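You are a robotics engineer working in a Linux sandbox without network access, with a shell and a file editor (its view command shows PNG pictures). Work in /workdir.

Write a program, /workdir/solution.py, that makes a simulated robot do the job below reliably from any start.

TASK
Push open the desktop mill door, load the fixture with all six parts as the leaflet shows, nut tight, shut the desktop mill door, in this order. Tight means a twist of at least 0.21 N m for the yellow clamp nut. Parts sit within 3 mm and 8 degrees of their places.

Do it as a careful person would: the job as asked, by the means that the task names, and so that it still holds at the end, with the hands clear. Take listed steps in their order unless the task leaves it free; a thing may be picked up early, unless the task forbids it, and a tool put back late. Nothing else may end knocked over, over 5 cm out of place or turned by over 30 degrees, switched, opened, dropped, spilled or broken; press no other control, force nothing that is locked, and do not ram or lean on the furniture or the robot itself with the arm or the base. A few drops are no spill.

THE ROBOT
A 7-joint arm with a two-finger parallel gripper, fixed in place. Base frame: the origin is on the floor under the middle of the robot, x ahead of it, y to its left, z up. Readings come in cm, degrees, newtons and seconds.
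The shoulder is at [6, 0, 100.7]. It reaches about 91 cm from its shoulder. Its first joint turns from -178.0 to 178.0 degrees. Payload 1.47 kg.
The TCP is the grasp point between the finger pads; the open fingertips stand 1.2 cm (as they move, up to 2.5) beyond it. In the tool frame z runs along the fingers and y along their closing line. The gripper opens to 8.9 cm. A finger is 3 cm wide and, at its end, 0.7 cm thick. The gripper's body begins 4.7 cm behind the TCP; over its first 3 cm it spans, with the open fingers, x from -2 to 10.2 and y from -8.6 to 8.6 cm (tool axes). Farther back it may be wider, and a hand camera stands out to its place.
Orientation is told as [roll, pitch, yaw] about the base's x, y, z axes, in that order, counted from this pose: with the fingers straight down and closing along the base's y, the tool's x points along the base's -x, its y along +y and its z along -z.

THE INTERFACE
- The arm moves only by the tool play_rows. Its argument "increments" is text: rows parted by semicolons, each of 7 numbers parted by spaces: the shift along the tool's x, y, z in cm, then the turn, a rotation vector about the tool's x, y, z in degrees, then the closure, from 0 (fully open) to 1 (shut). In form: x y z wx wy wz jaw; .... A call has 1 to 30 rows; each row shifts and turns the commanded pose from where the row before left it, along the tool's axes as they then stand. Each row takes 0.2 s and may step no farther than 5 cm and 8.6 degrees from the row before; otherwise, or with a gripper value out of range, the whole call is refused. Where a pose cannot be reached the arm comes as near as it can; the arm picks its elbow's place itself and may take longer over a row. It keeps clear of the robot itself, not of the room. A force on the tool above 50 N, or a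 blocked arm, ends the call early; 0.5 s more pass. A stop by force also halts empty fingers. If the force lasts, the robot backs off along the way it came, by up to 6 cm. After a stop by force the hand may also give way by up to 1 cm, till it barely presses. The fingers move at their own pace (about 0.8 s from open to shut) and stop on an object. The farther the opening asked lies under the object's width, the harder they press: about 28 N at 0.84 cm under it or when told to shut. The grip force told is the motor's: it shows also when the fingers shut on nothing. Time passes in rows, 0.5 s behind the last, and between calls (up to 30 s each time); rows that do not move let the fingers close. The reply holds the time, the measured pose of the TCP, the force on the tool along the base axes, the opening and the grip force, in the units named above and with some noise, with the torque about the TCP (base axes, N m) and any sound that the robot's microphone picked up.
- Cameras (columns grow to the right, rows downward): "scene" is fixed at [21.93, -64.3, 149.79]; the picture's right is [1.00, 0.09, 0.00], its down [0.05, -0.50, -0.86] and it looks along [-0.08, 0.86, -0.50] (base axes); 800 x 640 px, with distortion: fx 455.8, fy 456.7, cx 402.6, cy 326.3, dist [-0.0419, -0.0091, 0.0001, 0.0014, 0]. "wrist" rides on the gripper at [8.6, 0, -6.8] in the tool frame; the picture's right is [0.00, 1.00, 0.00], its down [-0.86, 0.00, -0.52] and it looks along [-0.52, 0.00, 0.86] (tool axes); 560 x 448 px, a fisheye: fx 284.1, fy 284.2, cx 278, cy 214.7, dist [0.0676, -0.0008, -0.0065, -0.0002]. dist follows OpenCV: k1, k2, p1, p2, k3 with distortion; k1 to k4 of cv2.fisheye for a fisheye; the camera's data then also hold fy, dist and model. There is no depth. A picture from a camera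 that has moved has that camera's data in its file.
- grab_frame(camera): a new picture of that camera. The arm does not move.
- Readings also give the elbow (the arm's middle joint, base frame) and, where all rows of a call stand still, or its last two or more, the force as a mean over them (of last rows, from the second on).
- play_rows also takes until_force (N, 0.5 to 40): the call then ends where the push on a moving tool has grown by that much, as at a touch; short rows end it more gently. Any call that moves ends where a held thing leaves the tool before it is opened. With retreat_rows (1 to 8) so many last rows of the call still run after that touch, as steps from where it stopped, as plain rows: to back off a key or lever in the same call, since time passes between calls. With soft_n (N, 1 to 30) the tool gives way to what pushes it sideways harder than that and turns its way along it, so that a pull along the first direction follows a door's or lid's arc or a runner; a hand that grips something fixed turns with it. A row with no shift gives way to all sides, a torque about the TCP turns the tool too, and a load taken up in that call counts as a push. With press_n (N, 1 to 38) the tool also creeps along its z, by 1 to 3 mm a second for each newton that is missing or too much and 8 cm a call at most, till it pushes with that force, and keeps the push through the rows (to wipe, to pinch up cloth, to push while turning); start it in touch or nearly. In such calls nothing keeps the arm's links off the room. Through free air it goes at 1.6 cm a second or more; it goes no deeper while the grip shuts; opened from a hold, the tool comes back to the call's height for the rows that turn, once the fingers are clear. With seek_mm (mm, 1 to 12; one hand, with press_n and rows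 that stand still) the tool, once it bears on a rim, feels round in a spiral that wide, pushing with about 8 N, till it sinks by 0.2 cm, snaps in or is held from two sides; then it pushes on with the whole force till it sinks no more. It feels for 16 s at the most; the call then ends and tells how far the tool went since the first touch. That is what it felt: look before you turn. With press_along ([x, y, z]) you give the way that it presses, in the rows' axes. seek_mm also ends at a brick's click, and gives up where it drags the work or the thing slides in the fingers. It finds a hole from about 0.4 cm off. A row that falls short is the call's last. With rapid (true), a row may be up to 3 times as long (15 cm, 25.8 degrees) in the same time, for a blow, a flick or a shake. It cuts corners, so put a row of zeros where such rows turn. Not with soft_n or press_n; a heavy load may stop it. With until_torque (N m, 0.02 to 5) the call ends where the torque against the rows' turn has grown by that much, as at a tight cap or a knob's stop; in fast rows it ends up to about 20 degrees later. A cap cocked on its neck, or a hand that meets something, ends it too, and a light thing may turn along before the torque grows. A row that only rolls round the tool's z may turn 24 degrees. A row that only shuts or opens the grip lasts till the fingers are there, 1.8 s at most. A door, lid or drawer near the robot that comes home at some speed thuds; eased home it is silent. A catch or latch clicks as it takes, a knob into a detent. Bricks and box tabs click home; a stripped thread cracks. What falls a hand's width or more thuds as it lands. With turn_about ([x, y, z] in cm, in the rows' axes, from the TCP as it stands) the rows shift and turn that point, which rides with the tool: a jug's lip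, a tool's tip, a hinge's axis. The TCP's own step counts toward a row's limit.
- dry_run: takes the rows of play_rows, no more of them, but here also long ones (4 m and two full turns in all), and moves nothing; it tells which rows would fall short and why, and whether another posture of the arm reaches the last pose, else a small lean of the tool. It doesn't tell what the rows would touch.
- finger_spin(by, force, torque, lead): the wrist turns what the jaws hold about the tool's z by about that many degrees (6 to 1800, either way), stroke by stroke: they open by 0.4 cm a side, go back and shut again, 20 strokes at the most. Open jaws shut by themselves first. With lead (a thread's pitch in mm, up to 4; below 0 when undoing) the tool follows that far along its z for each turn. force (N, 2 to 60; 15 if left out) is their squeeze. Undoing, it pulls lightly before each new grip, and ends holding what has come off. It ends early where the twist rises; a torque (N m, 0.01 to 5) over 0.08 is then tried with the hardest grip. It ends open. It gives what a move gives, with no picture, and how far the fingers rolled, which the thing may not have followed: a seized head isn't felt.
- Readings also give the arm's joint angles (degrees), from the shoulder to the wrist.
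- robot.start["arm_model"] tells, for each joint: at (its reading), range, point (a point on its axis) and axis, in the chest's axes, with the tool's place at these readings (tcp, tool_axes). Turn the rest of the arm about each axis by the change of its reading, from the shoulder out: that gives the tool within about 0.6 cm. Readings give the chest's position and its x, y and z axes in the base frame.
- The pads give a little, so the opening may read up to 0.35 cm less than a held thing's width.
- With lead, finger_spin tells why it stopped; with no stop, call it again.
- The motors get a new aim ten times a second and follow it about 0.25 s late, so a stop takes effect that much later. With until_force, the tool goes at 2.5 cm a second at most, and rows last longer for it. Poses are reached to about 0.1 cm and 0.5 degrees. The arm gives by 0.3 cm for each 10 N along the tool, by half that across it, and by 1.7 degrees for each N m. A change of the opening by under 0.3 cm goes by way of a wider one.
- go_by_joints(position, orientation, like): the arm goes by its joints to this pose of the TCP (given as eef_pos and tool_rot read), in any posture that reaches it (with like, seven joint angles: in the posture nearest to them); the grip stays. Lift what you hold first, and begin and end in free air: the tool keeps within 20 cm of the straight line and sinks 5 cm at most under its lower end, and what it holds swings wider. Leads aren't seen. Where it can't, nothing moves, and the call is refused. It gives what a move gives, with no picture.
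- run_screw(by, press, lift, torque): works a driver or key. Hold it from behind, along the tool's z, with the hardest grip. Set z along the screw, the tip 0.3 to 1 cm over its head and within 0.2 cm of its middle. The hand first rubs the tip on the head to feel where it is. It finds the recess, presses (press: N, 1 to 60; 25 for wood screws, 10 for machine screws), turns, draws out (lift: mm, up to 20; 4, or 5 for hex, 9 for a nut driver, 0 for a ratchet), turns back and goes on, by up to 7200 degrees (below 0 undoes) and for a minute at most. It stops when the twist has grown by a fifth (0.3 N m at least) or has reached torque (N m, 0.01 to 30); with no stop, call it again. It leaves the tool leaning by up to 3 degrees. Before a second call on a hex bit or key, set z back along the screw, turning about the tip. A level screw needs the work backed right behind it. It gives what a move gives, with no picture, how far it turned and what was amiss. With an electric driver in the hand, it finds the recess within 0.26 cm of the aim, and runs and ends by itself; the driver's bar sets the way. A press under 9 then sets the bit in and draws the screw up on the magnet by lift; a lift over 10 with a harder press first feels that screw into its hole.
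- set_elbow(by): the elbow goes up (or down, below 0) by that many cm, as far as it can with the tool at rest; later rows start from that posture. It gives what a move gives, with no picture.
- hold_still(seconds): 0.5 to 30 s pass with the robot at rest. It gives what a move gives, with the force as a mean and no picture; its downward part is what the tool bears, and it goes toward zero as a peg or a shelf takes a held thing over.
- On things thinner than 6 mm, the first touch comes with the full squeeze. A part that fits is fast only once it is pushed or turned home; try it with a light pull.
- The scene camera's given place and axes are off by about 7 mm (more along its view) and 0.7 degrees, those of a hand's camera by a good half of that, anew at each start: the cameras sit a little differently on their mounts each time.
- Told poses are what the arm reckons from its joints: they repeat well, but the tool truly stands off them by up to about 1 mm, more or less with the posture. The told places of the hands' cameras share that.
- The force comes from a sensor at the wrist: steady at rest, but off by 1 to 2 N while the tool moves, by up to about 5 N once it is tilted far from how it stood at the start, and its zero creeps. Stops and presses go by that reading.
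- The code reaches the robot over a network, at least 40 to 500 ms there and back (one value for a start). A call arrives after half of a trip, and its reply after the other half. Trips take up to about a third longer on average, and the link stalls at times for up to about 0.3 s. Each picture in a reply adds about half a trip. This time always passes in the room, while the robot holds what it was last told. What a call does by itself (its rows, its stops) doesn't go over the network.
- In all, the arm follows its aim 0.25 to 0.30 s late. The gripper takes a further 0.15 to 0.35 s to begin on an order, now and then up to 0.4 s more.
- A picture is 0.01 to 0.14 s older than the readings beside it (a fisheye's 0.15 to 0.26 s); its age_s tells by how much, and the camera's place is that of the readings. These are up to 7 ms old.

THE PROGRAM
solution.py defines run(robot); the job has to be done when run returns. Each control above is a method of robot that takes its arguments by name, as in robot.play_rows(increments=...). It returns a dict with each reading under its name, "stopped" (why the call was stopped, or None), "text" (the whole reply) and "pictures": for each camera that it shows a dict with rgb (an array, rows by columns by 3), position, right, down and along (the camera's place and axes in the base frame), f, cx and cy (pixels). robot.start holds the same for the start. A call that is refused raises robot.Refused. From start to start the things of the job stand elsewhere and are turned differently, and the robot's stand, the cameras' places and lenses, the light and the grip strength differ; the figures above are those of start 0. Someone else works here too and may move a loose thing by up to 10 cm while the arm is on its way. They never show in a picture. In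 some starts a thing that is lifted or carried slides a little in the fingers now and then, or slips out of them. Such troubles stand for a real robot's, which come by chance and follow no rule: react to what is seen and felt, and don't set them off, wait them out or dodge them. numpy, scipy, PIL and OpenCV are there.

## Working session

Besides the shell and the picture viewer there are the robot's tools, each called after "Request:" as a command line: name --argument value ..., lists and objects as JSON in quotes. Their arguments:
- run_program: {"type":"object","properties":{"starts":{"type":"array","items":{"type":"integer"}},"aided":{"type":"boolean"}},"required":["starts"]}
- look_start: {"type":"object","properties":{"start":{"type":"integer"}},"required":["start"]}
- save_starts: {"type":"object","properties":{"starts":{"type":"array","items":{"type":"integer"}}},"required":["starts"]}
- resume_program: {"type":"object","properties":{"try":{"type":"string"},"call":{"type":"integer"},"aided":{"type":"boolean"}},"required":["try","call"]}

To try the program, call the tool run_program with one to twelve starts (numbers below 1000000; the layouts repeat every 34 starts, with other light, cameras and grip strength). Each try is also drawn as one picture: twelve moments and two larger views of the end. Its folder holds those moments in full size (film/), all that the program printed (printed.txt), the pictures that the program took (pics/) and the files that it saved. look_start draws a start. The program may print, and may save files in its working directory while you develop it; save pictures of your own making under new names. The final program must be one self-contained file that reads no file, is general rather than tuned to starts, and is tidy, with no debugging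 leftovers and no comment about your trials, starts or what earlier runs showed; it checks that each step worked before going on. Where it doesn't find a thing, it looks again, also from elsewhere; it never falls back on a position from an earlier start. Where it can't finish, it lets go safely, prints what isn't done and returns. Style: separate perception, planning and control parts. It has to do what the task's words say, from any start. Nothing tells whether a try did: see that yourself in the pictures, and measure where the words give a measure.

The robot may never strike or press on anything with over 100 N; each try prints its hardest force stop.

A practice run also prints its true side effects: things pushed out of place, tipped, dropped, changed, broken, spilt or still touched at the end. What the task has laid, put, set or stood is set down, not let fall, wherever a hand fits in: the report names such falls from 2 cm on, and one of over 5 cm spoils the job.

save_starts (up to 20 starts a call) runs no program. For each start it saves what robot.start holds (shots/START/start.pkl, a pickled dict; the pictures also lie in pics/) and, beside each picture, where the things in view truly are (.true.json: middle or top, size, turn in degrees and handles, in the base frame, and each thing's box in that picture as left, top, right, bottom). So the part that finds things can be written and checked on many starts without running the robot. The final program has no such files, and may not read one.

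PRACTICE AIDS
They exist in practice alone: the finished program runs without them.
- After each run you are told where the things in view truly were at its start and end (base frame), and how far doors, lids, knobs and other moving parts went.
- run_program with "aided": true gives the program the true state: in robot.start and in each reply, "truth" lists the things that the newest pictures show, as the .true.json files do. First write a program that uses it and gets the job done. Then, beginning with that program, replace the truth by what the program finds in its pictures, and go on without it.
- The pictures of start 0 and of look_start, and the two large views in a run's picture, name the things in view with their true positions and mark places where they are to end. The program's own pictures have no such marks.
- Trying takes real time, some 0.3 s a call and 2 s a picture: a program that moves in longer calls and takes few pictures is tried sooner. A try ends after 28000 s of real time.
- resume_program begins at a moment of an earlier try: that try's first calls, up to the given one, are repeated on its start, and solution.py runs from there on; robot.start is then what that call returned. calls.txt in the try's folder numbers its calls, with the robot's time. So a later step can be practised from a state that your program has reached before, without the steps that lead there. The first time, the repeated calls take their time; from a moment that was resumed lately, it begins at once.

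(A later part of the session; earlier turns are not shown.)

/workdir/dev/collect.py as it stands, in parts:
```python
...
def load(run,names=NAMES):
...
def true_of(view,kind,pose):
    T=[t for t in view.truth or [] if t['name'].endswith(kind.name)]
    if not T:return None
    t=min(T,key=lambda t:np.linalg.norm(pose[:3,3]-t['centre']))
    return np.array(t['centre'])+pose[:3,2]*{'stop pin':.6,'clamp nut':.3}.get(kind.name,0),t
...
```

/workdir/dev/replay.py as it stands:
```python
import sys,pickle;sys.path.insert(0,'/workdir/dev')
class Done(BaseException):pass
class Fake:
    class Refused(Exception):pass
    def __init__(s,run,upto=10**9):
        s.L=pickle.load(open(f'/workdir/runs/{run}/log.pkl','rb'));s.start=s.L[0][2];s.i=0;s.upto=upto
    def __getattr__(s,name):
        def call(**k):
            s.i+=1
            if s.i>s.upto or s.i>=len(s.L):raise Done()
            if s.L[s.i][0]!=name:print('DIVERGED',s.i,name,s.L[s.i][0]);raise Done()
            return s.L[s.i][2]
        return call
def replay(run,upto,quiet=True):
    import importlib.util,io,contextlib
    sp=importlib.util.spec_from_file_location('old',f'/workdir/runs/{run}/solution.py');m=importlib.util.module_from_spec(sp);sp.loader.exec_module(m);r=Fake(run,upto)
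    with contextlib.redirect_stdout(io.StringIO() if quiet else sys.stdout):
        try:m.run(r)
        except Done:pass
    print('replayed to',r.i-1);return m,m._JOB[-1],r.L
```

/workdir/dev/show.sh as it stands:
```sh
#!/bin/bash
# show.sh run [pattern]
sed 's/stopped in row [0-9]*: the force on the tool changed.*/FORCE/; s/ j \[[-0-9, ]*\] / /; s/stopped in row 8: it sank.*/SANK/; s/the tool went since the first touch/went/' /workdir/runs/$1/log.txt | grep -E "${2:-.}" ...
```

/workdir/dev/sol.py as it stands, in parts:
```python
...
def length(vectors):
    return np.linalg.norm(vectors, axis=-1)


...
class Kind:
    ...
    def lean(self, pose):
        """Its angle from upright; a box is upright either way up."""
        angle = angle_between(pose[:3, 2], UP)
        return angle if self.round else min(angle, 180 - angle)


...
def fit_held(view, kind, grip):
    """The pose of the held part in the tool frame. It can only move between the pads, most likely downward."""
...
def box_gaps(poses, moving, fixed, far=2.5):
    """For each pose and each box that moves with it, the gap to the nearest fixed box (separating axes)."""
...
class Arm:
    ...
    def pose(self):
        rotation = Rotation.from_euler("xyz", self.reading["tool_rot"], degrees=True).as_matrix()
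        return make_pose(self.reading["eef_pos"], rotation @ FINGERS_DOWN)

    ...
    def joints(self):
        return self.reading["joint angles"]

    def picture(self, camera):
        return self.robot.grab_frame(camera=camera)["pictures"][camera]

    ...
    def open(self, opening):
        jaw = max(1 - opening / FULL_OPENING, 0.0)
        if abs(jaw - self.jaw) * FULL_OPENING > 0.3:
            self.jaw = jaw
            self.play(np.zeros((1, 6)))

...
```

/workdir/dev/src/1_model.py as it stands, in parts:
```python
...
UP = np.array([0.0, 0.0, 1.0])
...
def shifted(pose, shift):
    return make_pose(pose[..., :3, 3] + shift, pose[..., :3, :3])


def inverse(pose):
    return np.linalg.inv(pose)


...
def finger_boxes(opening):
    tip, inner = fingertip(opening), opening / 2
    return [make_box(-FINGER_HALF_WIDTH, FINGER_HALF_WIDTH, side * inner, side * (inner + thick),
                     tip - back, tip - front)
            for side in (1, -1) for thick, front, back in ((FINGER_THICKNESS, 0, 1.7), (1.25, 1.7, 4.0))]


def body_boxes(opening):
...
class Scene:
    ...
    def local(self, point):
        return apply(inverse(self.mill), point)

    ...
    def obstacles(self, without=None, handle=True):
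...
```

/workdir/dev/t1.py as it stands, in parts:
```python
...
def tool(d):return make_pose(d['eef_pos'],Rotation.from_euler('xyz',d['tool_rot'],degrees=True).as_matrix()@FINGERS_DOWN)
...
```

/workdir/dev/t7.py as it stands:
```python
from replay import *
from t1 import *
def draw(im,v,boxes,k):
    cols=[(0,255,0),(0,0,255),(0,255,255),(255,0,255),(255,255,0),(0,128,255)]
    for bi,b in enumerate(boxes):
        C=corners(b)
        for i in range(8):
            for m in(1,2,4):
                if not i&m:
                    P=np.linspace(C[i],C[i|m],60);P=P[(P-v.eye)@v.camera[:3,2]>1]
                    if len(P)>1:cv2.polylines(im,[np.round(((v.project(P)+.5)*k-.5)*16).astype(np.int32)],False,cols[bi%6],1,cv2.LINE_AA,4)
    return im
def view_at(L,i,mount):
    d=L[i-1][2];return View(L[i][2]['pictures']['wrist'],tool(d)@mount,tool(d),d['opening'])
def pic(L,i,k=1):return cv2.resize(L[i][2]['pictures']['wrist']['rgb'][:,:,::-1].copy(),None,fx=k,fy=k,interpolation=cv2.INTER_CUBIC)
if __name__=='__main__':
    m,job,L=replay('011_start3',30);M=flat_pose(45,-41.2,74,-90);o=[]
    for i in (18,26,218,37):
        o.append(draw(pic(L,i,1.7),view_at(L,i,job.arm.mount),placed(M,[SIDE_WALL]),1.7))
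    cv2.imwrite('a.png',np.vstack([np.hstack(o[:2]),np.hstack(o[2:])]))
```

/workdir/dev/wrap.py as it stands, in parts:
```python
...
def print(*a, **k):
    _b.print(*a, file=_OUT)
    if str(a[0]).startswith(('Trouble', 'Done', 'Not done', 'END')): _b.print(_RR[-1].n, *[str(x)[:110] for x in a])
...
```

```bash
cd /workdir/dev; export OMP_NUM_THREADS=1 OPENBLAS_NUM_THREADS=1; cat > summ.py <<'E'
import sys,pickle,glob,re,numpy as np,collections
for d in sorted(glob.glob(f'/workdir/runs/{sys.argv[1]}*'),key=lambda d:int(d.split('start')[-1])):
    T=open(d+'/log.txt').read().split('\n')
    stops=collections.Counter(l.split()[2] for l in T if 'STOP' in l)
    exp={'open_door/slide_door/move','shut_door/slide_door/move','put/move','tighten/spin','tighten/<genexpr>/spin','tighten/wrench','set_aside/put/move'}
    F=[np.array(re.search(r'F \[(.*?)\]',l).group(1).split(','),float) for l in T if ' F [' in l]
    q=lambda n:min([float(re.search(r' q([\d.]+)',l).group(1)) for l in T if '> '+n in l and ' n0 ' not in l] or [9])
    gap=max(np.linalg.norm(np.array(re.search(r'\[(.*?)\]',l).group(1).split(),float)) for l in T if '> fit_seated' in l)
    print(d.split('/')[-1],'maxF %.0f'%max(map(np.linalg.norm,F)),'seeks',sum('seek' in l for l in T),'asides',sum('set_aside/put/release/open' in l for l in T),'q',[q(n) for n in('fit_fingers','search_mill','fit_mill','fit_fixture','track_part','fit_held','fit_seated')],'gap %.2f'%gap,{k:v for k,v in stops.items() if k not in exp})
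E
python summ.py 013; ./show.sh 013_start2 | awk '$1>=158 && $1<=172 || /track/' | head -30; ./show.sh 013_start15 . 170| sed -n '/^127 /,/^175 /p'
```

```text
013_start2 maxF 5 seeks 0 asides 0 q [0.99, 0.64, 0.6, 1.0, 0.98, 0.7, 0.88] gap 0.20 {'pick/descend/move': 1}
013_start4 maxF 6 seeks 1 asides 0 q [0.99, 0.6, 0.63, 1.0, 1.0, 0.76, 0.89] gap 0.13 {'put/seek': 1}
013_start5 maxF 9 seeks 1 asides 0 q [0.97, 0.57, 0.72, 1.0, 0.99, 0.73, 0.91] gap 0.16 {}
013_start6 maxF 4 seeks 0 asides 0 q [1.0, 0.36, 0.65, 1.0, 0.0, 0.7, 0.85] gap 0.13 {'put/line_up/travel': 1, 'pick/rise/shift/move': 1}
013_start7 maxF 4 seeks 1 asides 0 q [0.96, 0.51, 0.8, 0.97, 0.98, 0.8, 0.89] gap 0.12 {'put/seek': 1}
013_start9 maxF 4 seeks 1 asides 0 q [0.98, 0.57, 0.62, 1.0, 1.0, 0.76, 0.89] gap 0.16 {'put/seek': 1}
013_start10 maxF 4 seeks 0 asides 1 q [0.97, 0.75, 0.64, 0.98, 0.0, 0.57, 0.9] gap 0.20 {}
013_start11 maxF 4 seeks 2 asides 0 q [0.96, 0.61, 0.71, 0.84, 1.0, 0.79, 0.92] gap 0.25 {'put/seek': 2}
013_start12 maxF 6 seeks 1 asides 1 q [0.95, 0.65, 0.74, 1.0, 0.98, 0.78, 0.89] gap 0.14 {'put/seek': 1}
013_start13 maxF 5 seeks 2 asides 0 q [0.95, 0.59, 0.78, 0.96, 0.98, 0.63, 0.91] gap 0.11 {'put/seek': 2}
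013_start15 maxF 4 seeks 1 asides 1 q [1.0, 0.41, 0.7, 0.97, 0.97, 0.77, 0.86] gap 0.24 {'put/seek': 1}
013_start20 maxF 4 seeks 2 asides 0 q [0.94, 0.59, 0.82, 0.82, 0.98, 0.81, 0.88] gap 0.25 {'put/seek': 2}
   > track_part stop pin q1.00 [-0.06  0.05 -0.  ] [-0. -0. -0.] | est-true [-0.03  0.01  0.6 ] red stop pin tilt 0
   > track_part stop pin q1.00 [-0.07  0.08 -0.  ] [ 0. -0. -0.] | est-true [-0.05 -0.05  0.6 ] red stop pin tilt 0
   > track_part brass blank q1.00 [-0.13  0.19  0.  ] [-0.  0. -0.] | est-true [-0.03 -0.    0.  ] brass blank tilt 0
   > track_part brass blank q1.00 [-0.01  0.08  0.  ] [-0.  -0.  -0.1] | est-true [ 0.07 -0.02  0.  ] brass blank tilt 0
158 t365 pick/travel [-9.04 -2.02 14.91] F [-0.4, 0.4, -0.1] Tz 0.01 o 3.96  
159 t367 pick/travel [-8.98 -2.   15.1 ] F [-0.4, 0.1, 0.1] Tz -0.01 o 3.96  
160 t370 pick/travel [-12.72  -4.31  13.31] F [-0.3, 0.3, 0.4] Tz 0.0 o 3.96  
161 t372 pick/travel [-20.01  -9.01   9.98] F [-0.4, 0.1, -0.3] Tz 0.0 o 3.96  
162 t375 pick/travel [-20.12 -27.02  10.04] F [-0.5, 0.3, 0.3] Tz -0.01 o 3.96  
163 t377 pick/travel [ -4.93 -25.72   8.08] F [-0.1, 0.3, 0.1] Tz -0.01 o 3.96  
165 PIC pick/look/picture
   > track_part clamp bar q0.98 [-0.02  0.1   0.  ] [ 0.  -0.   0.1] | est-true [ 0.07 -0.    0.  ] blue clamp bar tilt 0
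166 t381 pick/move [ -5.17 -25.72   6.58] F [-0.3, 0.1, 0.0] Tz 0.0 o 3.96  
167 t384 pick/descend/move [ -5.1  -25.75   3.84] F [-0.7, -0.2, 0.7] Tz 0.0 o 3.96  STOP FORCE
168 t387 pick/descend/move [ -5.11 -25.59   8.06] F [-0.5, 0.2, -0.1] Tz -0.02 o 3.96  
169 t394 survey/look_at/travel [ -7.02 -29.27  21.7 ] F [-0.5, 0.3, 0.0] Tz 0.0 o 3.96  
170 t397 survey/look_at/travel [ -7.6  -30.46  26.82] F [-0.8, 0.3, 0.2] Tz 0.0 o 3.96  
171 t399 survey/look_at/travel/open [ -7.6  -30.47  26.81] F [-0.5, 0.3, 0.1] Tz 0.0 o 8.88  
   > track_part clamp bar q1.00 [0.   0.05 0.  ] [ 0.  -0.  -0.1] | est-true [ 0.02 -0.03  0.  ] blue clamp bar tilt 0
   > track_part clamp nut q1.00 [-0.02  0.06  0.  ] [-0. -0.  0.] | est-true [-0.   -0.05  0.3 ] yellow clamp nut tilt 0
127 t248 pick/travel [-19.97  -7.96  15.02] F [0.2, 0.4, -0.1] Tz 0.0 o 4.88  
128 t251 pick/travel [-20.   -27.06  14.94] F [-0.1, 0.0, 0.0] Tz 0.02 o 4.88  
129 t253 pick/travel [-19.93 -26.97  15.02] F [0.0, 0.4, -0.1] Tz 0.01 o 4.88  
130 t258 pick/travel [-19.99 -27.03  15.04] F [0.3, 0.4, -0.1] Tz 0.01 o 4.88  
131 t259 pick/travel/keep_elbow_up [-20.   -27.02  15.01] F [0.0, 0.4, 0.1] Tz 0.01 o 4.88  
132 t261 pick/travel [-19.97 -27.01  15.04] F [0.1, 0.3, 0.2] Tz 0.03 o 4.88  
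133 t262 pick/travel [-11.72 -26.1   11.64] F [0.1, 0.2, 0.3] Tz 0.03 o 4.88  
134 t267 pick/travel [ -3.36 -25.23   8.48] F [-0.1, 0.3, 0.2] Tz 0.03 o 4.88  
135 t268 pick/travel/open [ -3.35 -25.22   8.5 ] F [-0.2, 0.3, 0.2] Tz 0.04 o 5.56  
137 PIC pick/look/picture
   > track_part brass blank q1.00 [-0.09  0.09  0.  ] [ 0.   0.  -0.1] | est-true [-0.09  0.09  0.  ] brass blank tilt 0
138 t272 pick/travel [ -3.38 -27.11   8.56] F [-0.2, 0.5, 0.1] Tz 0.06 o 5.56  
139 t273 pick/travel [ -3.37 -33.12   8.48] F [0.1, 0.6, 0.1] Tz 0.07 o 5.56  
140 t278 pick/travel [ -3.67 -27.67   8.25] F [0.0, 0.3, 0.3] Tz 0.05 o 5.56  
141 t279 pick/travel [ -3.79 -26.95   8.21] F [0.1, 0.2, 0.4] Tz 0.06 o 5.56  
142 t281 pick/travel [ -3.86 -25.46   8.25] F [0.0, 0.2, 0.1] Tz 0.04 o 5.56  
143 t282 pick/travel/keep_elbow_up [ -3.83 -25.5    8.24] F [-0.1, 0.3, 0.2] Tz 0.08 o 5.56  
144 t284 pick/travel [ -3.94 -24.87   8.11] F [0.1, 0.2, 0.2] Tz 0.06 o 5.56  
146 PIC pick/look/picture
   > track_part brass blank q1.00 [-0.03 -0.06 -0.  ] [0.  0.  0.1] | est-true [-0.12  0.04  0.  ] brass blank tilt 0
147 t287 pick/move [ -3.91 -24.94   6.61] F [-0.1, 0.4, 0.3] Tz 0.07 o 5.56  
148 t290 pick/descend/move [ -3.9  -24.93   3.14] F [0.1, 0.4, 0.4] Tz 0.08 o 5.56  
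149 t292 pick/squeeze/open [ -3.9  -24.92   3.17] F [0.2, 0.4, 0.3] Tz 0.07 o 4.4  
150 t294 pick/rise/shift/move [ -3.9  -24.94   8.2 ] F [-0.1, 0.3, -3.9] Tz 0.07 o 4.4  
151 t297 put/line_up/travel [ -7.13 -25.34   8.52] F [0.1, 0.2, -3.6] Tz 0.04 o 4.4  
152 t299 put/line_up/travel [-20.   -27.07  10.03] F [0.2, 0.3, -3.9] Tz 0.01 o 4.4  
153 t301 put/line_up/travel/keep_elbow_up [-19.98 -27.05  10.02] F [0.1, 0.3, -4.0] Tz 0.02 o 4.4  
154 t309 put/line_up/travel [-20.03  -8.97  10.01] F [-0.1, 0.1, -3.9] Tz -0.01 o 4.4  
155 t311 put/line_up/travel [-1.95 -4.35 13.64] F [0.3, 0.3, -4.2] Tz -0.04 o 4.4  
157 PIC put/line_up/look/picture
   > fit_held q0.97 grip [-0.96  0.    2.87] d [ 0.06 -0.01  0.66] [ 0.  -5.9 -0. ] | est-true [ 0.16  0.05 -0.12] brass blank tilt 0
158 t316 set_aside/put/line_up/travel [-20.02  -9.     9.96] F [0.2, 0.3, -4.2] Tz -0.03 o 4.4  
159 t318 set_aside/put/line_up/travel [-20.05 -26.91  14.89] F [0.1, 0.5, -3.9] Tz 0.01 o 4.4  
160 t320 set_aside/put/line_up/travel/keep_elbow_up [-20.05 -26.92  14.97] F [0.0, 0.3, -3.9] Tz 0.01 o 4.4  
161 t322 set_aside/put/line_up/travel [-19.93 -27.02  14.99] F [0.0, -0.1, -3.7] Tz 0.04 o 4.4  
162 t324 set_aside/put/line_up/travel/keep_elbow_up [-19.98 -27.02  15.02] F [0.1, 0.3, -3.9] Tz 0.05 o 4.4  
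163 t326 set_aside/put/line_up/travel [ -5.94 -34.     9.93] F [0.1, 0.3, -3.9] Tz 0.06 o 4.4  
164 t328 set_aside/put/line_up/travel [  6.27 -47.9   10.76] F [0.1, 0.5, -3.8] Tz 0.06 o 4.4  
165 t330 set_aside/put/line_up/travel/keep_elbow_up [  6.33 -47.95  10.84] F [0.1, 0.2, -3.9] Tz 0.04 o 4.4  
167 PIC set_aside/put/line_up/look/picture
   > fit_held q0.93 grip [-0.91 -0.01  3.53] d [-0.01 -0.   -0.03] [ 0.   0.3 -0. ] | est-true [-0.06 -0.06 -0.2 ] brass blank tilt 84
168 t334 set_aside/put/move [  6.19 -47.99   6.4 ] F [0.0, 0.4, -3.8] Tz 0.05 o 4.4  
169 t336 set_aside/put/move [  6.25 -47.99   5.75] F [0.3, 0.4, -2.7] Tz 0.05 o 4.4  STOP FORCE
170 t338 set_aside/put/release/open [  6.21 -47.98   5.76] F [0.1, 0.2, 0.2] Tz 0.04 o 4.84  
171 t341 set_aside/put/release/rise/shift/move [  6.31 -48.08  10.77] F [0.0, 0.1, 0.1] Tz 0.03 o 4.84  
Trouble: the right blank did not go in
172 t345 pick/travel [  1.49 -47.91   9.93] F [0.3, 0.4, -0.4] Tz -0.05 o 4.84  
173 t346 pick/travel/open [  1.49 -47.94   9.95] F [0.3, 0.2, -0.3] Tz -0.02 o 5.64  
175 PIC pick/look/picture
```

```bash
cd /workdir/dev; ./show.sh 013_start6 . 170| sed -n '/^77 /,/^150 /p' | grep -v 'survey/look'
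```

```text
77 PIC pick/look/picture
   > track_part stop pin q1.00 [ 0.01  0.12 -0.  ] [-0.  0. -0.] | est-true [0.03 0.04 0.6 ] red stop pin tilt 0
78 t159 pick/move [-19.14 -17.81   7.44] F [0.3, 0.4, -0.2] Tz 0.02 o 2.57  
79 t162 pick/descend/move [-19.11 -17.78   3.91] F [0.3, 0.3, 0.0] Tz 0.01 o 2.57  
80 t163 pick/squeeze/open [-19.12 -17.78   3.9 ] F [0.3, 0.3, 0.2] Tz 0.01 o 1.39  
81 t166 pick/rise/shift/move [-19.11 -17.79   8.83] F [0.2, 0.3, -0.2] Tz 0.01 o 1.39  
82 t168 put/line_up/travel [-19.34 -15.61   9.15] F [0.1, 0.0, 0.0] Tz 0.01 o 1.39  
83 t170 put/line_up/travel [-19.98  -8.97   9.99] F [0.0, 0.2, 0.1] Tz 0.01 o 1.39  
84 t172 put/line_up/travel [-5.14 -6.25 12.17] F [-0.6, 0.2, -0.1] Tz 0.01 o 0.0  STOP stopped in row 9: the held thing left the tool; the commanded pose is now the measu
Trouble: the stop pin has left the fingers
   > fit_seated stop pin q1.00 n2 [-0.03  0.   -0.06] [-0.   0.1  0. ] | est-true [-0.02 -0.02  0.6 ] red stop pin tilt 0
   > find_parts pin [-14.5  -8.1   2.2] 0
   > fit_seated stop pin q1.00 n2 [-0.03  0.   -0.06] [-0.   0.1  0. ] | est-true [-0.02 -0.02  0.6 ] red stop pin tilt 0
   > find_parts pin [-14.5  -8.2   2.2] 0; nut [-18.3 -44.6   1.2] 0; blank [-10.  -39.1   0.9] 0; blank [  0.5 -47.8   0.9] 0; bar [ -5.3 -23.    0.6] 0
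95 t190 pick/travel/open [ -8.45 -29.82  27.2 ] F [0.2, 0.3, 0.2] Tz 0.01 o 2.57  
96 t194 pick/travel [-20.03 -26.97  15.05] F [0.2, 0.2, 0.0] Tz 0.01 o 2.57  
97 t196 pick/travel [-19.99  -8.95  10.02] F [0.2, 0.1, 0.1] Tz 0.01 o 2.57  
98 t198 pick/travel [-15.45  -8.15   8.86] F [0.8, 0.3, 0.1] Tz 0.02 o 2.57  
100 PIC pick/look/picture
   > track_part stop pin q1.00 [ 0.07  0.07 -0.  ] [-0. -0. -0.] | est-true [ 0.01 -0.01  0.6 ] red stop pin tilt 0
101 t201 pick/move [-15.61  -7.96   7.4 ] F [0.1, 0.2, -0.1] Tz 0.0 o 2.57  
102 t204 pick/descend/move [-15.65  -7.93   3.85] F [0.3, 0.2, 0.1] Tz 0.02 o 2.57  
103 t205 pick/squeeze/open [-15.65  -7.94   3.85] F [0.1, 0.3, 0.2] Tz 0.01 o 1.39  
104 t208 pick/rise/shift/move [-15.63  -7.92   8.84] F [0.1, 0.3, -0.1] Tz -0.01 o 1.39  
105 t211 put/line_up/travel [ 3.57 -3.99 13.56] F [0.3, 0.3, -0.2] Tz 0.01 o 1.39  
106 t213 put/line_up/travel/keep_elbow_up [ 3.58 -4.07 13.56] F [0.1, 0.2, 0.1] Tz 0.01 o 1.39  
108 PIC put/line_up/look/picture
   > fit_held q0.70 grip [-1.07  0.    1.65] d [-0.    0.01  0.03] [-0. -0. -0.] | est-true [ 0.03 -0.04  0.59] red stop pin tilt 0
109 t217 put/move [ 3.57 -4.   10.34] F [0.1, 0.1, 0.3] Tz 0.01 o 1.39  
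110 t221 put/move [ 3.56 -3.98  8.56] F [-0.3, 0.4, 0.6] Tz 0.01 o 1.39  STOP FORCE
111 t222 put/release/open [ 3.56 -3.97  8.56] F [0.4, 0.3, 0.3] Tz 0.01 o 1.85  
112 t225 put/release/rise/shift/move [ 3.52 -3.96 13.49] F [0.1, 0.2, 0.0] Tz 0.0 o 1.85  
114 PIC look/picture
   > fit_seated stop pin q1.00 n1 [ 0.04 -0.01 -0.04] [-0.1  0.   0. ] | est-true [-0.02 -0.01  0.6 ] red stop pin tilt 0
115 t230 pick/travel [-20.05  -9.01   9.91] F [0.0, 0.4, 0.3] Tz 0.0 o 1.85  
116 t233 pick/travel [-20.06 -27.1    9.96] F [0.1, 0.1, 0.3] Tz 0.0 o 1.85  
117 t235 pick/travel [-10.16 -38.64   8.07] F [0.5, 0.3, 0.3] Tz 0.0 o 1.85  
118 t237 pick/travel/open [-10.12 -38.55   8.07] F [0.6, 0.1, 0.3] Tz 0.0 o 5.64  
120 PIC pick/look/picture
   > track_part brass blank q1.00 [0.11 0.1  0.  ] [-0.   0.  -0.1] | est-true [-0.04 -0.02 -0.  ] brass blank tilt 0
121 t240 pick/move [-10.36 -38.46   6.51] F [0.3, -0.1, 0.1] Tz 0.02 o 5.64  
122 t243 pick/descend/move [-10.29 -38.53   2.95] F [0.3, 0.3, 0.3] Tz 0.01 o 5.64  
123 t245 pick/squeeze/open [-10.3  -38.52   2.96] F [0.2, 0.1, 0.4] Tz 0.0 o 4.39  
124 t249 pick/rise/shift/move [-10.28 -38.46   7.92] F [0.3, 0.3, 0.0] Tz 0.01 o 0.0  STOP stopped in row 11: the held thing left the tool; the commanded pose is now the 
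Trouble: the brass blank has left the fingers
   > fit_seated stop pin q0.00 n0 [0. 0. 0.] [0. 0. 0.] | est-true [-0.02 -0.02  0.6 ] red stop pin tilt 0
   > fit_seated stop pin q0.00 n0 [0. 0. 0.] [0. 0. 0.] | est-true [-0.02 -0.01  0.6 ] red stop pin tilt 0
   > find_parts nut [-18.2 -44.3   1.6] 90; blank [  0.5 -47.8   0.9] 0; blank [-10.3 -39.1   0.9] 0; bar [ -5.4 -23.    0.6] 0
134 t274 pick/travel/open [ -0.48 -38.32  25.34] F [0.4, 0.2, 0.1] Tz 0.01 o 5.61  
135 t277 pick/travel [-10.5  -38.59   8.02] F [0.1, 0.3, 0.4] Tz 0.01 o 5.61  
137 PIC pick/look/picture
   > track_part brass blank q0.00 [0. 0. 0.] [0. 0. 0.] | est-true [ 9.27  1.21 -0.  ] brass blank tilt 0
Trouble: the brass blank is not where it was
   > fit_seated stop pin q0.00 n0 [0. 0. 0.] [0. 0. 0.] | est-true [-0.02 -0.02  0.6 ] red stop pin tilt 0
   > fit_seated stop pin q0.00 n0 [0. 0. 0.] [0. 0. 0.] | est-true [-0.02 -0.01  0.6 ] red stop pin tilt 0
   > find_parts nut [-18.3 -44.6   1.2] 0; blank [ -9.1 -48.5   0.9] 0; blank [  0.5 -47.8   0.9] 0; bar [ -5.4 -23.    0.6] 0
145 t291 pick/travel/open [  1.49 -37.11  25.41] F [0.4, 0.2, 0.2] Tz 0.0 o 5.61  
146 t294 pick/travel [ -9.29 -47.97   7.95] F [0.2, 0.2, 0.4] Tz 0.01 o 5.61  
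148 PIC pick/look/picture
   > track_part brass blank q1.00 [0.02 0.02 0.  ] [-0.   0.   0.3] | est-true [-0.1  -0.02 -0.  ] brass blank tilt 0
149 t297 pick/move [ -9.22 -48.09   6.46] F [0.3, 0.1, 0.4] Tz 0.01 o 5.61  
150 t300 pick/descend/move [ -9.26 -47.9    3.  ] F [0.4, 0.2, 0.3] Tz 0.01 o 5.61  
```

```bash
cd /workdir/dev; export OMP_NUM_THREADS=1 OPENBLAS_NUM_THREADS=1; cat > t8.py <<'E'
from t7 import *
m,job,L=replay('013_start2',166)
d=L[167][2];print(d['text'][:700]);P=tool(d);sc=job.scene
print((inverse(sc.mill)@P).round(2),d['joint angles'])
boxes=m.finger_boxes(3.96)+m.body_boxes(3.96)
for dz in (0,-.7):
  for k,ob in enumerate(sc.obstacles()):
    g=m.box_gaps(shifted(P,dz*UP)[None],boxes,[ob])[0]
    if g.min()<2:print(dz,k,sc.local(ob.pose[:3,3]).round(1),ob.half,g.round(2))
o=[pic(L,165,1.6)]
i=[i for i in range(170,200) if L[i][0]=='grab_frame'];print(i)
o.append(pic(L,i[0],1.6))
cv2.imwrite('a.png',np.hstack(o))
for j in (165,i[0]):
  for t in L[j][2]['truth']: print(j,t['name'],job.scene.local(t['centre']) if 'centre' in t else None,t.get('yaw'))
E
python t8.py
```

```text
replayed to 166
time_s: 384.1
eef_pos: [51.08, 19.23, 77.84]
tool_rot: [0.0, -10.0, 71.8]
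force: [-0.7, -0.2, 0.7]
wrist_torque: [-0.03, -0.05, 0.0]
opening: 3.96
finger_force: 0.5
joint angles: [60.6, 24.7, -39.0, 127.3, 43.6, 33.6, 96.5]
elbow: [16.69, 12.29, 125.61]
joints allow a turn about the tool's z of: [90.0, -340.0]
chest position: [-0.01, -0.01, 100.71]
chest axes: [[1.0, 0.0, 0.0], [0.0, 1.0, 0.0], [0.0, 0.0, 1.0]]
stopped in row 11: the force on the tool changed by as much as was asked; the commanded pose now lies on the row's line, as far along as the tool got
[[ -0.31  -0.95   0.05  -5.1 ]
 [ -0.94   0.31   0.17 -25.75]
 [ -0.17   0.    -0.98   3.84]
 [  0.     0.     0.     1.  ]] [60.6, 24.7, -39.0, 127.3, 43.6, 33.6, 96.5]
0 7 [-0.  0. -5.] [150. 150.   5.] [1.28 2.5  1.28 2.5  2.5  2.5  2.5  2.5  2.5  2.5  2.5  2.5  2.5 ]
0 16 [ -4.3 -23.2   0.6] [1.4 4.2 0.6] [0.54 1.75 0.62 1.75 2.5  2.5  2.5  2.5  2.5  2.5  2.5  2.5  2.5 ]
-0.7 7 [-0.  0. -5.] [150. 150.   5.] [0.58 2.25 0.58 2.25 2.5  2.5  2.5  2.5  2.5  2.5  2.5  2.5  2.5 ]
-0.7 16 [ -4.3 -23.2   0.6] [1.4 4.2 0.6] [0.53 1.05 0.62 1.05 2.5  2.5  2.5  2.5  2.5  2.5  2.5  2.5  2.5 ]
[173, 176, 182, 196]
165 desktop mill door [-3.03 30.52 17.  ] None
165 red stop pin [4.59 4.33 6.3 ] -66.0
165 red stop pin [ 4.6  -4.27  6.3 ] 81.0
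165 brass blank [ 0.   -4.28  6.4 ] 90.0
165 brass blank [-0.01  4.32  6.4 ] -90.0
165 blue clamp bar [ -4.39 -23.18   0.6 ] 72.0
165 yellow clamp nut [ -6.07 -48.28   0.9 ] 123.0
165 stop pin holder [-13.18 -27.49   0.8 ] -90.0
165 leaflet [ 23.43 -47.46  13.3 ] -95.0
173 desktop mill door [-3.03 30.52 17.  ] None
173 red stop pin [4.59 4.33 6.3 ] -66.0
173 red stop pin [ 4.6  -4.27  6.3 ] 81.0
173 brass blank [ 0.   -4.28  6.4 ] 90.0
173 brass blank [-0.01  4.32  6.4 ] -90.0
173 blue clamp bar [ -7.88 -29.28   0.6 ] 75.0
173 yellow clamp nut [ -6.07 -48.28   0.9 ] 123.0
173 stop pin holder [-13.18 -27.49   0.8 ] -90.0
173 leaflet [ 23.43 -47.46  13.3 ] -95.0
```

View /workdir/dev/a.png

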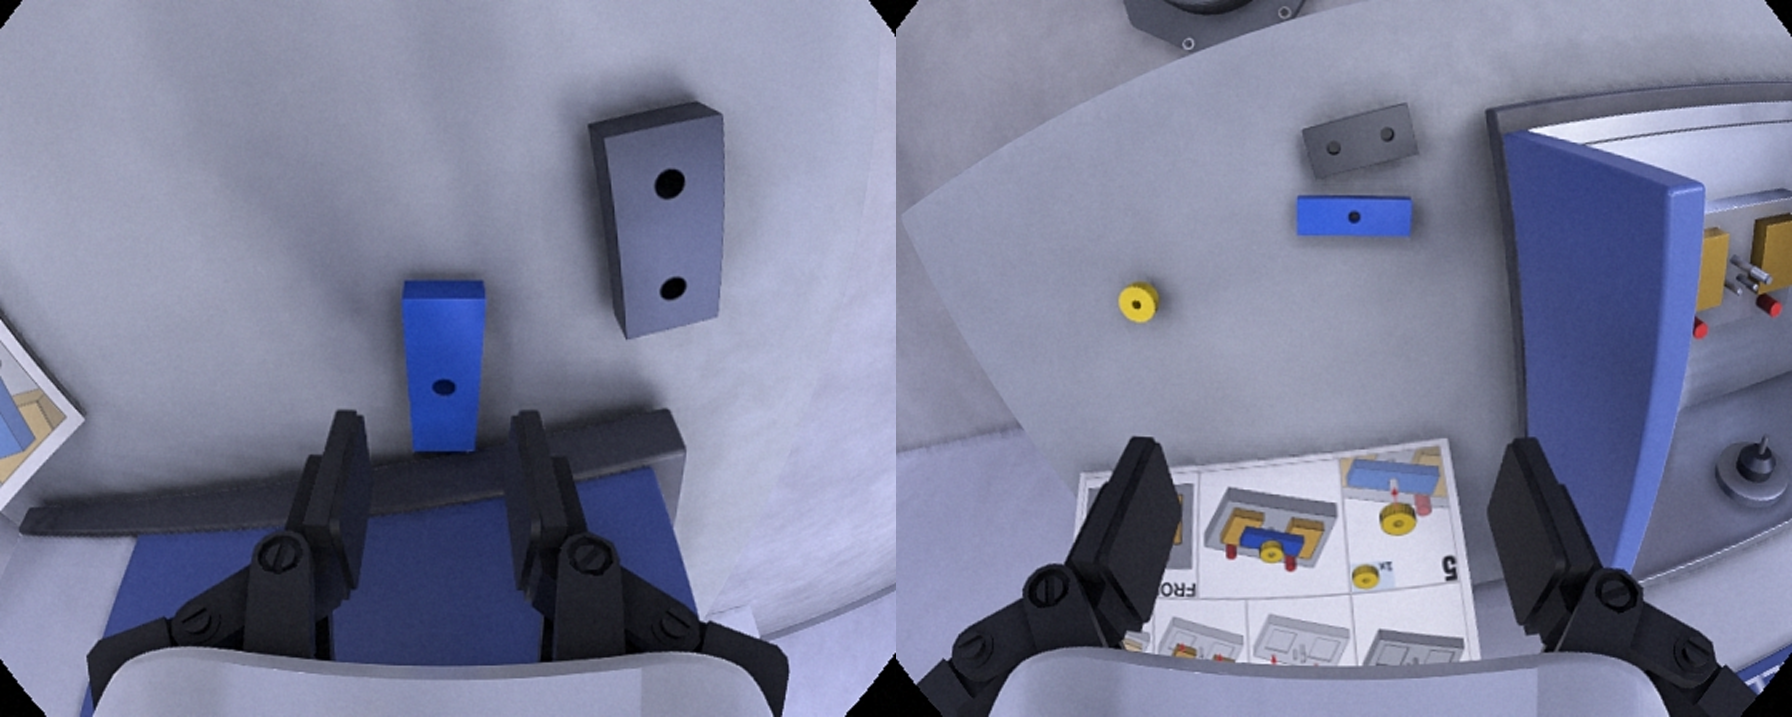

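```bash
cd /workdir/dev; export OMP_NUM_THREADS=1 OPENBLAS_NUM_THREADS=1; cat t5.py | head -30; cat t6.py
```

```text
from t1 import *
K={'pin':PIN,'blank':BLANK,'bar':BAR,'nut':NUT}
def world(s):
    d=pickle.load(open(f'/workdir/shots/{s}/start.pkl','rb'));T=truth(s);sc=Scene();sc.mill=truemill(T)
    for t in T:
        n=t['name'].split()[-1]
        if n in K:
            k=K[n];sc.loose.append(Part(k,flat_pose(*t['centre'][:2],74+k.depth(np.eye(3)),t['yaw']+90)))
        if n=='leaflet': sc.lt=t
    return d,sc
if __name__=='__main__':
    d,sc=world(0);print([t for t in truth(0) if 'blank' in t['name'] or 'bar' in t['name']])
    print([(s,len(world(s)[1].loose),hasattr(world(s)[1],'lt')) for s in range(34)])
    kin=Kinematics(d);L=[x for t,x in pickle.load(open('/workdir/runs/007_start0/log.pkl','rb')) if t.startswith('move')]
    st=np.array([kin.stations(tool(x),x['joint angles'][6]) for x in L]);t=time.time();print(kin.solve(st)[0],time.time()-t,len(st))
    print(np.abs(kin.poses(st)-[tool(x) for x in L]).max())
from t5 import *
def desc(sc,kin,p):
    st=kin.stations(p);return f"yaw {wrap(st[3]-sc.yaw):.0f} lean {length(st[4:]):.0f}"
def rdesc(sc,legs):
    P=np.array([p[:3,3] for l in legs for p in l.poses]);return f"[{len(legs)} legs {len(P)} rows near {sum(len(l.poses) for l in legs if l.near)} top {P[:,2].max()-74:.0f}]"
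for s in map(int,sys.argv[1:]):
    d,sc=world(s);sc.leaflet=search_leaflet([View(p) for p in d['pictures'].values()],sc)
    kin=Kinematics(d);pl=Planner(kin,sc);cur=tool(d);roll=d['joint angles'][6];cam=np.array([8.6,0,-6.8]);t0=time.time()
    print('==',s,None if sc.leaflet is None else sc.local(sc.leaflet[:3,3]))
    def go(g,o,held=None):
        global cur,roll
        t=time.time();legs=pl.route(cur,roll,g,o,held);cur=g;roll=0;return rdesc(sc,legs)+f'{time.time()-t:.1f}s'
    try:
        for tg,D,y in (((-5,-30,0),36,0),((3,-40,0),36,-30)):
            p=pl.look_pose(sc.point(*tg),D,y,cam);print(' look',desc(sc,kin,p),go(p,8.88),end='')
        p=pl.cage_pose(31);print('\n door',desc(sc,kin,p),go(shifted(p,5*UP),4.6),end='');sc.door=31;cur=shifted(cur,31*sc.mill[:3,1])
        for y in (0,-60):
            p=pl.look_pose(sc.point(3.5,0,5.9),16,y,cam);print(' fix',desc(sc,kin,p),go(p,8.88),end='')
        print()
        for seat in SEATS:
          while seat not in sc.seated:
            t=time.time();place=Place(sc.seat_pose(seat),seat.entry,seat.slack);parts=[p for p in sc.loose if p.kind is seat.kind]
            plans=[x for x in (pl.transfer(p,place) for p in parts) if x] or [x for x in (pl.relay(p,place) for p in parts) if x]
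            if not plans:raise Trouble('NO PLAN '+seat.name)
            P=min(plans,key=lambda x:x.cost);t=time.time()-t;held=Held(seat.kind,inverse(P.grasp)@P.part.pose,P.width)
            r1=go(shifted(P.grasp,5*UP),grasp_opening(P.width));sc.loose.remove(P.part);S=pl.setting(held,P.place)
            print(f' {seat.name[:11]:11} {"" if P.place is place else "RELAY"} {sc.local(P.part.position)[:2].round(0)} c{P.cost:.1f} {t:.1f}s',desc(sc,kin,P.grasp),held.grip[[0,2],3].round(1),r1,'->',desc(sc,kin,S.pose),S.rise,go(shifted(S.pose,5*UP),P.width,held))
            if P.place is place:sc.seated[seat]=Part(seat.kind,place.pose)
            else:sc.loose.append(Part(seat.kind,P.place.pose))
        p=pl.cage_pose(0);print(' shut',desc(sc,kin,p),go(shifted(p,5*UP),4.6),f'total {time.time()-t0:.0f}s')
    except Trouble as e:print('TROUBLE',e)
```

```bash
cd /workdir/dev; export OMP_NUM_THREADS=1 OPENBLAS_NUM_THREADS=1; (python t6.py $(seq 0 16) > o1.txt &  python t6.py $(seq 17 33) > o2.txt; wait); cat o1.txt o2.txt | awk '/^==/{s=$2} /TROUBLE/{print s,$0} match($0,/ c[0-9.]+ /){c=substr($0,RSTART+2,RLENGTH-3)+0; if(c>5.5||$0~/RELAY/)print s,$0}' | sed 's/\[[0-9]* legs[^]]*\][0-9.]*s//g' | cut -c1-150
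```

```text
0  left stop p  [  0. -22.] c5.6 0.4s yaw -91 lean 10 [-0.4  1.9]  -> yaw -15 lean 10 0.0 
0  right stop   [ -6. -22.] c6.2 0.2s yaw 108 lean 20 [-0.1  2.2]  -> yaw -15 lean 20 0.0 
0  right blank RELAY [ 10. -23.] c3.9 0.3s yaw 99 lean 10 [-0.5  2.2]  -> yaw -90 lean 10 0.0 
2  right blank  [  6. -24.] c6.1 0.1s yaw 44 lean 10 [-1.3  2.6]  -> yaw -0 lean 10 0.0 
2  clamp bar    [ -4. -23.] c9.2 0.1s yaw 72 lean 10 [-2.2  2.9]  -> yaw 90 lean 10 0.2 
4  clamp bar    [-14. -47.] c5.9 0.1s yaw 170 lean 0 [0.  2.2]  -> yaw -90 lean 0 0.6000000000000001 
6  clamp bar    [ -6. -23.] c8.9 0.1s yaw 120 lean 10 [-2.2  2.9]  -> yaw 90 lean 10 0.2 
8  clamp bar    [ -3. -22.] c10.7 0.1s yaw 117 lean 20 [-0.4  1.8]  -> yaw 0 lean 20 0.0 
9  clamp bar    [  3. -27.] c5.8 0.1s yaw -163 lean 0 [0.  2.2]  -> yaw -90 lean 0 0.6000000000000001 
10  right blank RELAY [ -3. -24.] c4.2 0.3s yaw 97 lean 0 [-1.3  1.8]  -> yaw 90 lean 0 0.0 
10  clamp bar    [ -4. -49.] c5.8 0.2s yaw 164 lean 0 [0.  2.2]  -> yaw -90 lean 0 0.6000000000000001 
11  right stop   [ 12. -23.] c5.9 0.2s yaw 84 lean 10 [-1.1  2.1]  -> yaw -15 lean 10 0.0 
11  clamp bar    [ -5. -24.] c8.1 0.1s yaw -28 lean 10 [2.2 2.9]  -> yaw -90 lean 10 0.2 
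12  right blank RELAY [  2. -22.] c6.4 0.3s yaw 94 lean 20 [0.1 2.3]  -> yaw 90 lean 20 0.0 
12  clamp bar    [ -3. -44.] c5.8 0.1s yaw -169 lean 0 [0.  2.2]  -> yaw -90 lean 0 0.6000000000000001 
15  right blank  [ -6. -24.] c11.6 0.1s yaw 153 lean 30 [-0.9  3.4]  -> yaw 0 lean 30 0.0 
15  clamp bar    [  8. -29.] c6.2 0.3s yaw 88 lean 0 [0.  2.2]  -> yaw -90 lean 0 0.6000000000000001 
16  clamp bar    [  4. -24.] c7.7 0.1s yaw 100 lean 10 [0.  1.4]  -> yaw 0 lean 10 0.0 
17  right stop   [ -3. -22.] c5.7 0.2s yaw -89 lean 10 [-0.9  1.8]  -> yaw -15 lean 10 0.0 
17  clamp bar    [  6. -29.] c6.5 0.2s yaw 57 lean 0 [-0.   2.2]  -> yaw -90 lean 0 0.6000000000000001 
18  clamp bar    [ -3. -48.] c5.6 0.2s yaw -135 lean 0 [-0.   2.2]  -> yaw -90 lean 0 0.6000000000000001 
19  clamp bar    [  7. -46.] c5.8 0.1s yaw -164 lean 0 [-0.   2.2]  -> yaw -90 lean 0 0.6000000000000001 
21  left stop p  [-15. -17.] c6.1 0.5s yaw 2 lean 20 [-0.6  2.4]  -> yaw -15 lean 20 0.0 
21  right stop   [ -8. -22.] c5.7 0.3s yaw -90 lean 10 [-0.9  1.8]  -> yaw -105 lean 10 0.0 
21  clamp bar    [  2. -45.] c6.2 0.3s yaw -147 lean 0 [0.  2.2]  -> yaw -90 lean 0 0.6000000000000001 
22  clamp bar    [  1. -25.] c8.2 0.1s yaw -160 lean 10 [2.2 2.9]  -> yaw -90 lean 10 0.2 
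23  clamp bar    [  2. -23.] c9.4 0.1s yaw 77 lean 10 [-1.3  1.6]  -> yaw -0 lean 10 0.0 
24  clamp bar    [ -8. -52.] c5.6 0.2s yaw -126 lean 0 [0.  2.2]  -> yaw -90 lean 0 0.6000000000000001 
25  right blank RELAY [ -0. -22.] c5.6 0.3s yaw 74 lean 20 [0.1 2.3]  -> yaw -90 lean 20 0.0 
25  clamp bar    [ 12. -38.] c5.9 0.2s yaw 172 lean 0 [0.  2.2]  -> yaw -90 lean 0 0.6000000000000001 
27  right stop   [ -6. -22.] c6.1 0.2s yaw 113 lean 20 [-0.1  2.2]  -> yaw -15 lean 20 0.0 
27  clamp bar    [  3. -28.] c5.8 0.1s yaw -168 lean 0 [0.  2.2]  -> yaw -90 lean 0 0.6000000000000001 
28  clamp bar    [  4. -22.] c9.8 0.1s yaw 114 lean 20 [0.1 1.7]  -> yaw 0 lean 20 0.0 
29  right blank  [  7. -25.] c7.3 0.1s yaw -151 lean 10 [2.2 2.7]  -> yaw -180 lean 10 0.0 
29  clamp bar    [ -5. -51.] c5.7 0.2s yaw -156 lean 0 [-0.   2.2]  -> yaw -90 lean 0 0.6000000000000001 
30  right blank  [  2. -22.] c6.1 0.1s yaw 81 lean 10 [-2.2  2.7]  -> yaw -0 lean 10 0.0 
31  right stop   [ -3. -21.] c6.4 0.2s yaw -94 lean 10 [0.1 2. ]  -> yaw -15 lean 10 0.0 
31  clamp bar    [  2. -39.] c5.9 0.1s yaw 170 lean 0 [0.  2.2]  -> yaw -90 lean 0 0.6000000000000001 
32  right stop   [-18. -43.] c5.6 0.4s yaw -138 lean 20 [-0.1  2.2]  -> yaw -15 lean 20 0.0 
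32  clamp bar    [  8. -24.] c8.4 0.3s yaw 89 lean 10 [0.  2.5]  -> yaw -90 lean 10 0.6000000000000001 
32 TROUBLE no free way for the hand
33  clamp bar    [  9. -26.] c6.3 0.1s yaw 86 lean 0 [-0.   2.2]  -> yaw -90 lean 0 0.6000000000000001 
```

```bash
cd /workdir/dev; export OMP_NUM_THREADS=1 OPENBLAS_NUM_THREADS=1; grep -A12 '== 32' o2.txt | cut -c1-200; cat > t12.py <<'E'
from collect import *
import sol as S,glob
from sol import *
np.set_printoptions(precision=2,suppress=True,linewidth=200)
for d in sorted(sum((glob.glob(f'/workdir/runs/{p}*') for p in sys.argv[1:]),[])):
    r=d.split('/')[-1]
    with contextlib.redirect_stdout(io.StringIO()):D=load(r,('fit_held',))
    for n,i,(v,kind,grip) in D:
        f=fit_held(v,kind,grip);P=v.tool@f.pose;t=true_of(v,kind,P)
        if t is None:continue
        sl=v.tool[:3,:3].T@(t[0]-(v.tool@grip)[:3,3]);err=v.tool[:3,:3].T@(P[:3,3]-t[0])
        if length(sl)>.25 or length(err)>.2 or abs(kind.lean(P)-t[1]['tilt'])>2:print(r,i,kind.name,'true slide',sl,'down',-v.tool[2,:3],'q%.2f'%f.quality,'err',err,'lean %.1f'%kind.lean(P),t[1]['tilt'])
E
python t12.py 012 013
```

```text
== 32 [ 17.3 -43.6   0. ]
 look yaw -0 lean 0 [1 legs 14 rows near 0 top 32]0.1s look yaw -30 lean 0 [1 legs 5 rows near 0 top 27]0.1s
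 door yaw -180 lean 12 [2 legs 24 rows near 5 top 27]0.1s fix yaw 0 lean 0 [4 legs 31 rows near 2 top 29]0.3s fix yaw -30 lean 0 [1 legs 5 rows near 0 top 14]0.1s
 left stop p  [  2. -23.] c5.1 0.6s yaw 100 lean 10 [-1.1  2.1] [6 legs 46 rows near 5 top 29]0.3s -> yaw -15 lean 10 0.0 [10 legs 68 rows near 6 top 15]0.7s
 right stop   [-18. -43.] c5.6 0.4s yaw -138 lean 20 [-0.1  2.2] [4 legs 42 rows near 0 top 15]0.4s -> yaw -15 lean 20 0.0 [2 legs 33 rows near 0 top 14]0.1s
 left blank   [  2. -36.] c3.3 0.4s yaw 175 lean 0 [-0.5  2.1] [4 legs 55 rows near 0 top 29]0.4s -> yaw 0 lean 0 0.0 [8 legs 55 rows near 3 top 15]0.9s
 right blank  [ -7. -28.] c3.7 0.2s yaw 94 lean 0 [-0.5  2.1] [5 legs 63 rows near 0 top 15]0.9s -> yaw 0 lean 0 0.0 [5 legs 62 rows near 0 top 13]1.0s
 clamp bar    [  8. -24.] c8.4 0.3s yaw 89 lean 10 [0.  2.5] [8 legs 61 rows near 8 top 29]0.5s -> yaw -90 lean 10 0.6000000000000001 [7 legs 63 rows near 1 top 15]0.9s
TROUBLE no free way for the hand
== 33 [ 15.2 -42.9   0. ]
 look yaw -15 lean 0 [1 legs 10 rows near 0 top 34]0.1s look yaw -30 lean 0 [1 legs 5 rows near 0 top 27]0.1s
 door yaw 0 lean 12 [2 legs 12 rows near 3 top 27]0.1s fix yaw 0 lean 0 [3 legs 19 rows near 0 top 29]0.9s fix yaw -30 lean 0 [1 legs 5 rows near 0 top 14]0.1s
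 left stop p  [-18. -23.] c1.7 0.8s yaw -21 lean 0 [0.  1.7] [5 legs 23 rows near 6 top 15]0.5s -> yaw -15 lean 0 0.0 [7 legs 23 rows near 3 top 15]0.8s
012_start0 188 brass blank true slide [-0.02 -0.02  0.45] down [-0.   -0.01  1.  ] q1.00 err [0.02 0.02 0.02] lean 1.0 2
012_start8 121 brass blank true slide [-0.04  0.02  0.42] down [0. 0. 1.] q0.88 err [ 0.07 -0.02 -0.06] lean 1.0 4
012_start8 168 clamp bar true slide [ 0.1  -0.03  0.03] down [0.34 0.   0.94] q0.96 err [-0.04  0.03  0.03] lean 0.4 3
013_start11 97 stop pin true slide [-0.13  0.02  0.29] down [0.18 0.   0.98] q0.79 err [ 0.17 -0.02 -0.05] lean 0.3 1
013_start11 144 brass blank true slide [0.08 0.06 0.75] down [0. 0. 1.] q0.97 err [-0.08 -0.06  0.08] lean 1.2 3
013_start11 169 clamp bar true slide [ 0.03 -0.06  0.15] down [-0.17  0.    0.99] q0.92 err [-0.05  0.06 -0.1 ] lean 0.6 3
013_start15 119 brass blank true slide [-0.03  0.03  0.35] down [ 0.01 -0.    1.  ] q0.99 err [ 0.03 -0.03 -0.06] lean 0.2 1
013_start15 157 brass blank true slide [0.08 0.04 0.47] down [-0.86  0.    0.5 ] q0.97 err [-0.02 -0.05  0.2 ] lean 6.1 0
013_start15 167 brass blank true slide [-0.05 -0.06 -0.23] down [ 0.41 -0.    0.91] q0.93 err [0.03 0.06 0.21] lean 89.8 84
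013_start15 187 brass blank true slide [ 0.04  0.03 -0.01] down [0.5  0.   0.86] q0.94 err [-0.03 -0.03  0.01] lean 0.3 180
013_start4 168 clamp bar true slide [ 0.03 -0.01  0.29] down [-0.  0.  1.] q0.94 err [-0.02  0.01 -0.03] lean 0.3 0
013_start6 183 brass blank true slide [0.01 0.03 0.78] down [ 0.01 -0.    1.  ] q0.99 err [-0.   -0.03  0.01] lean 0.7 2
```

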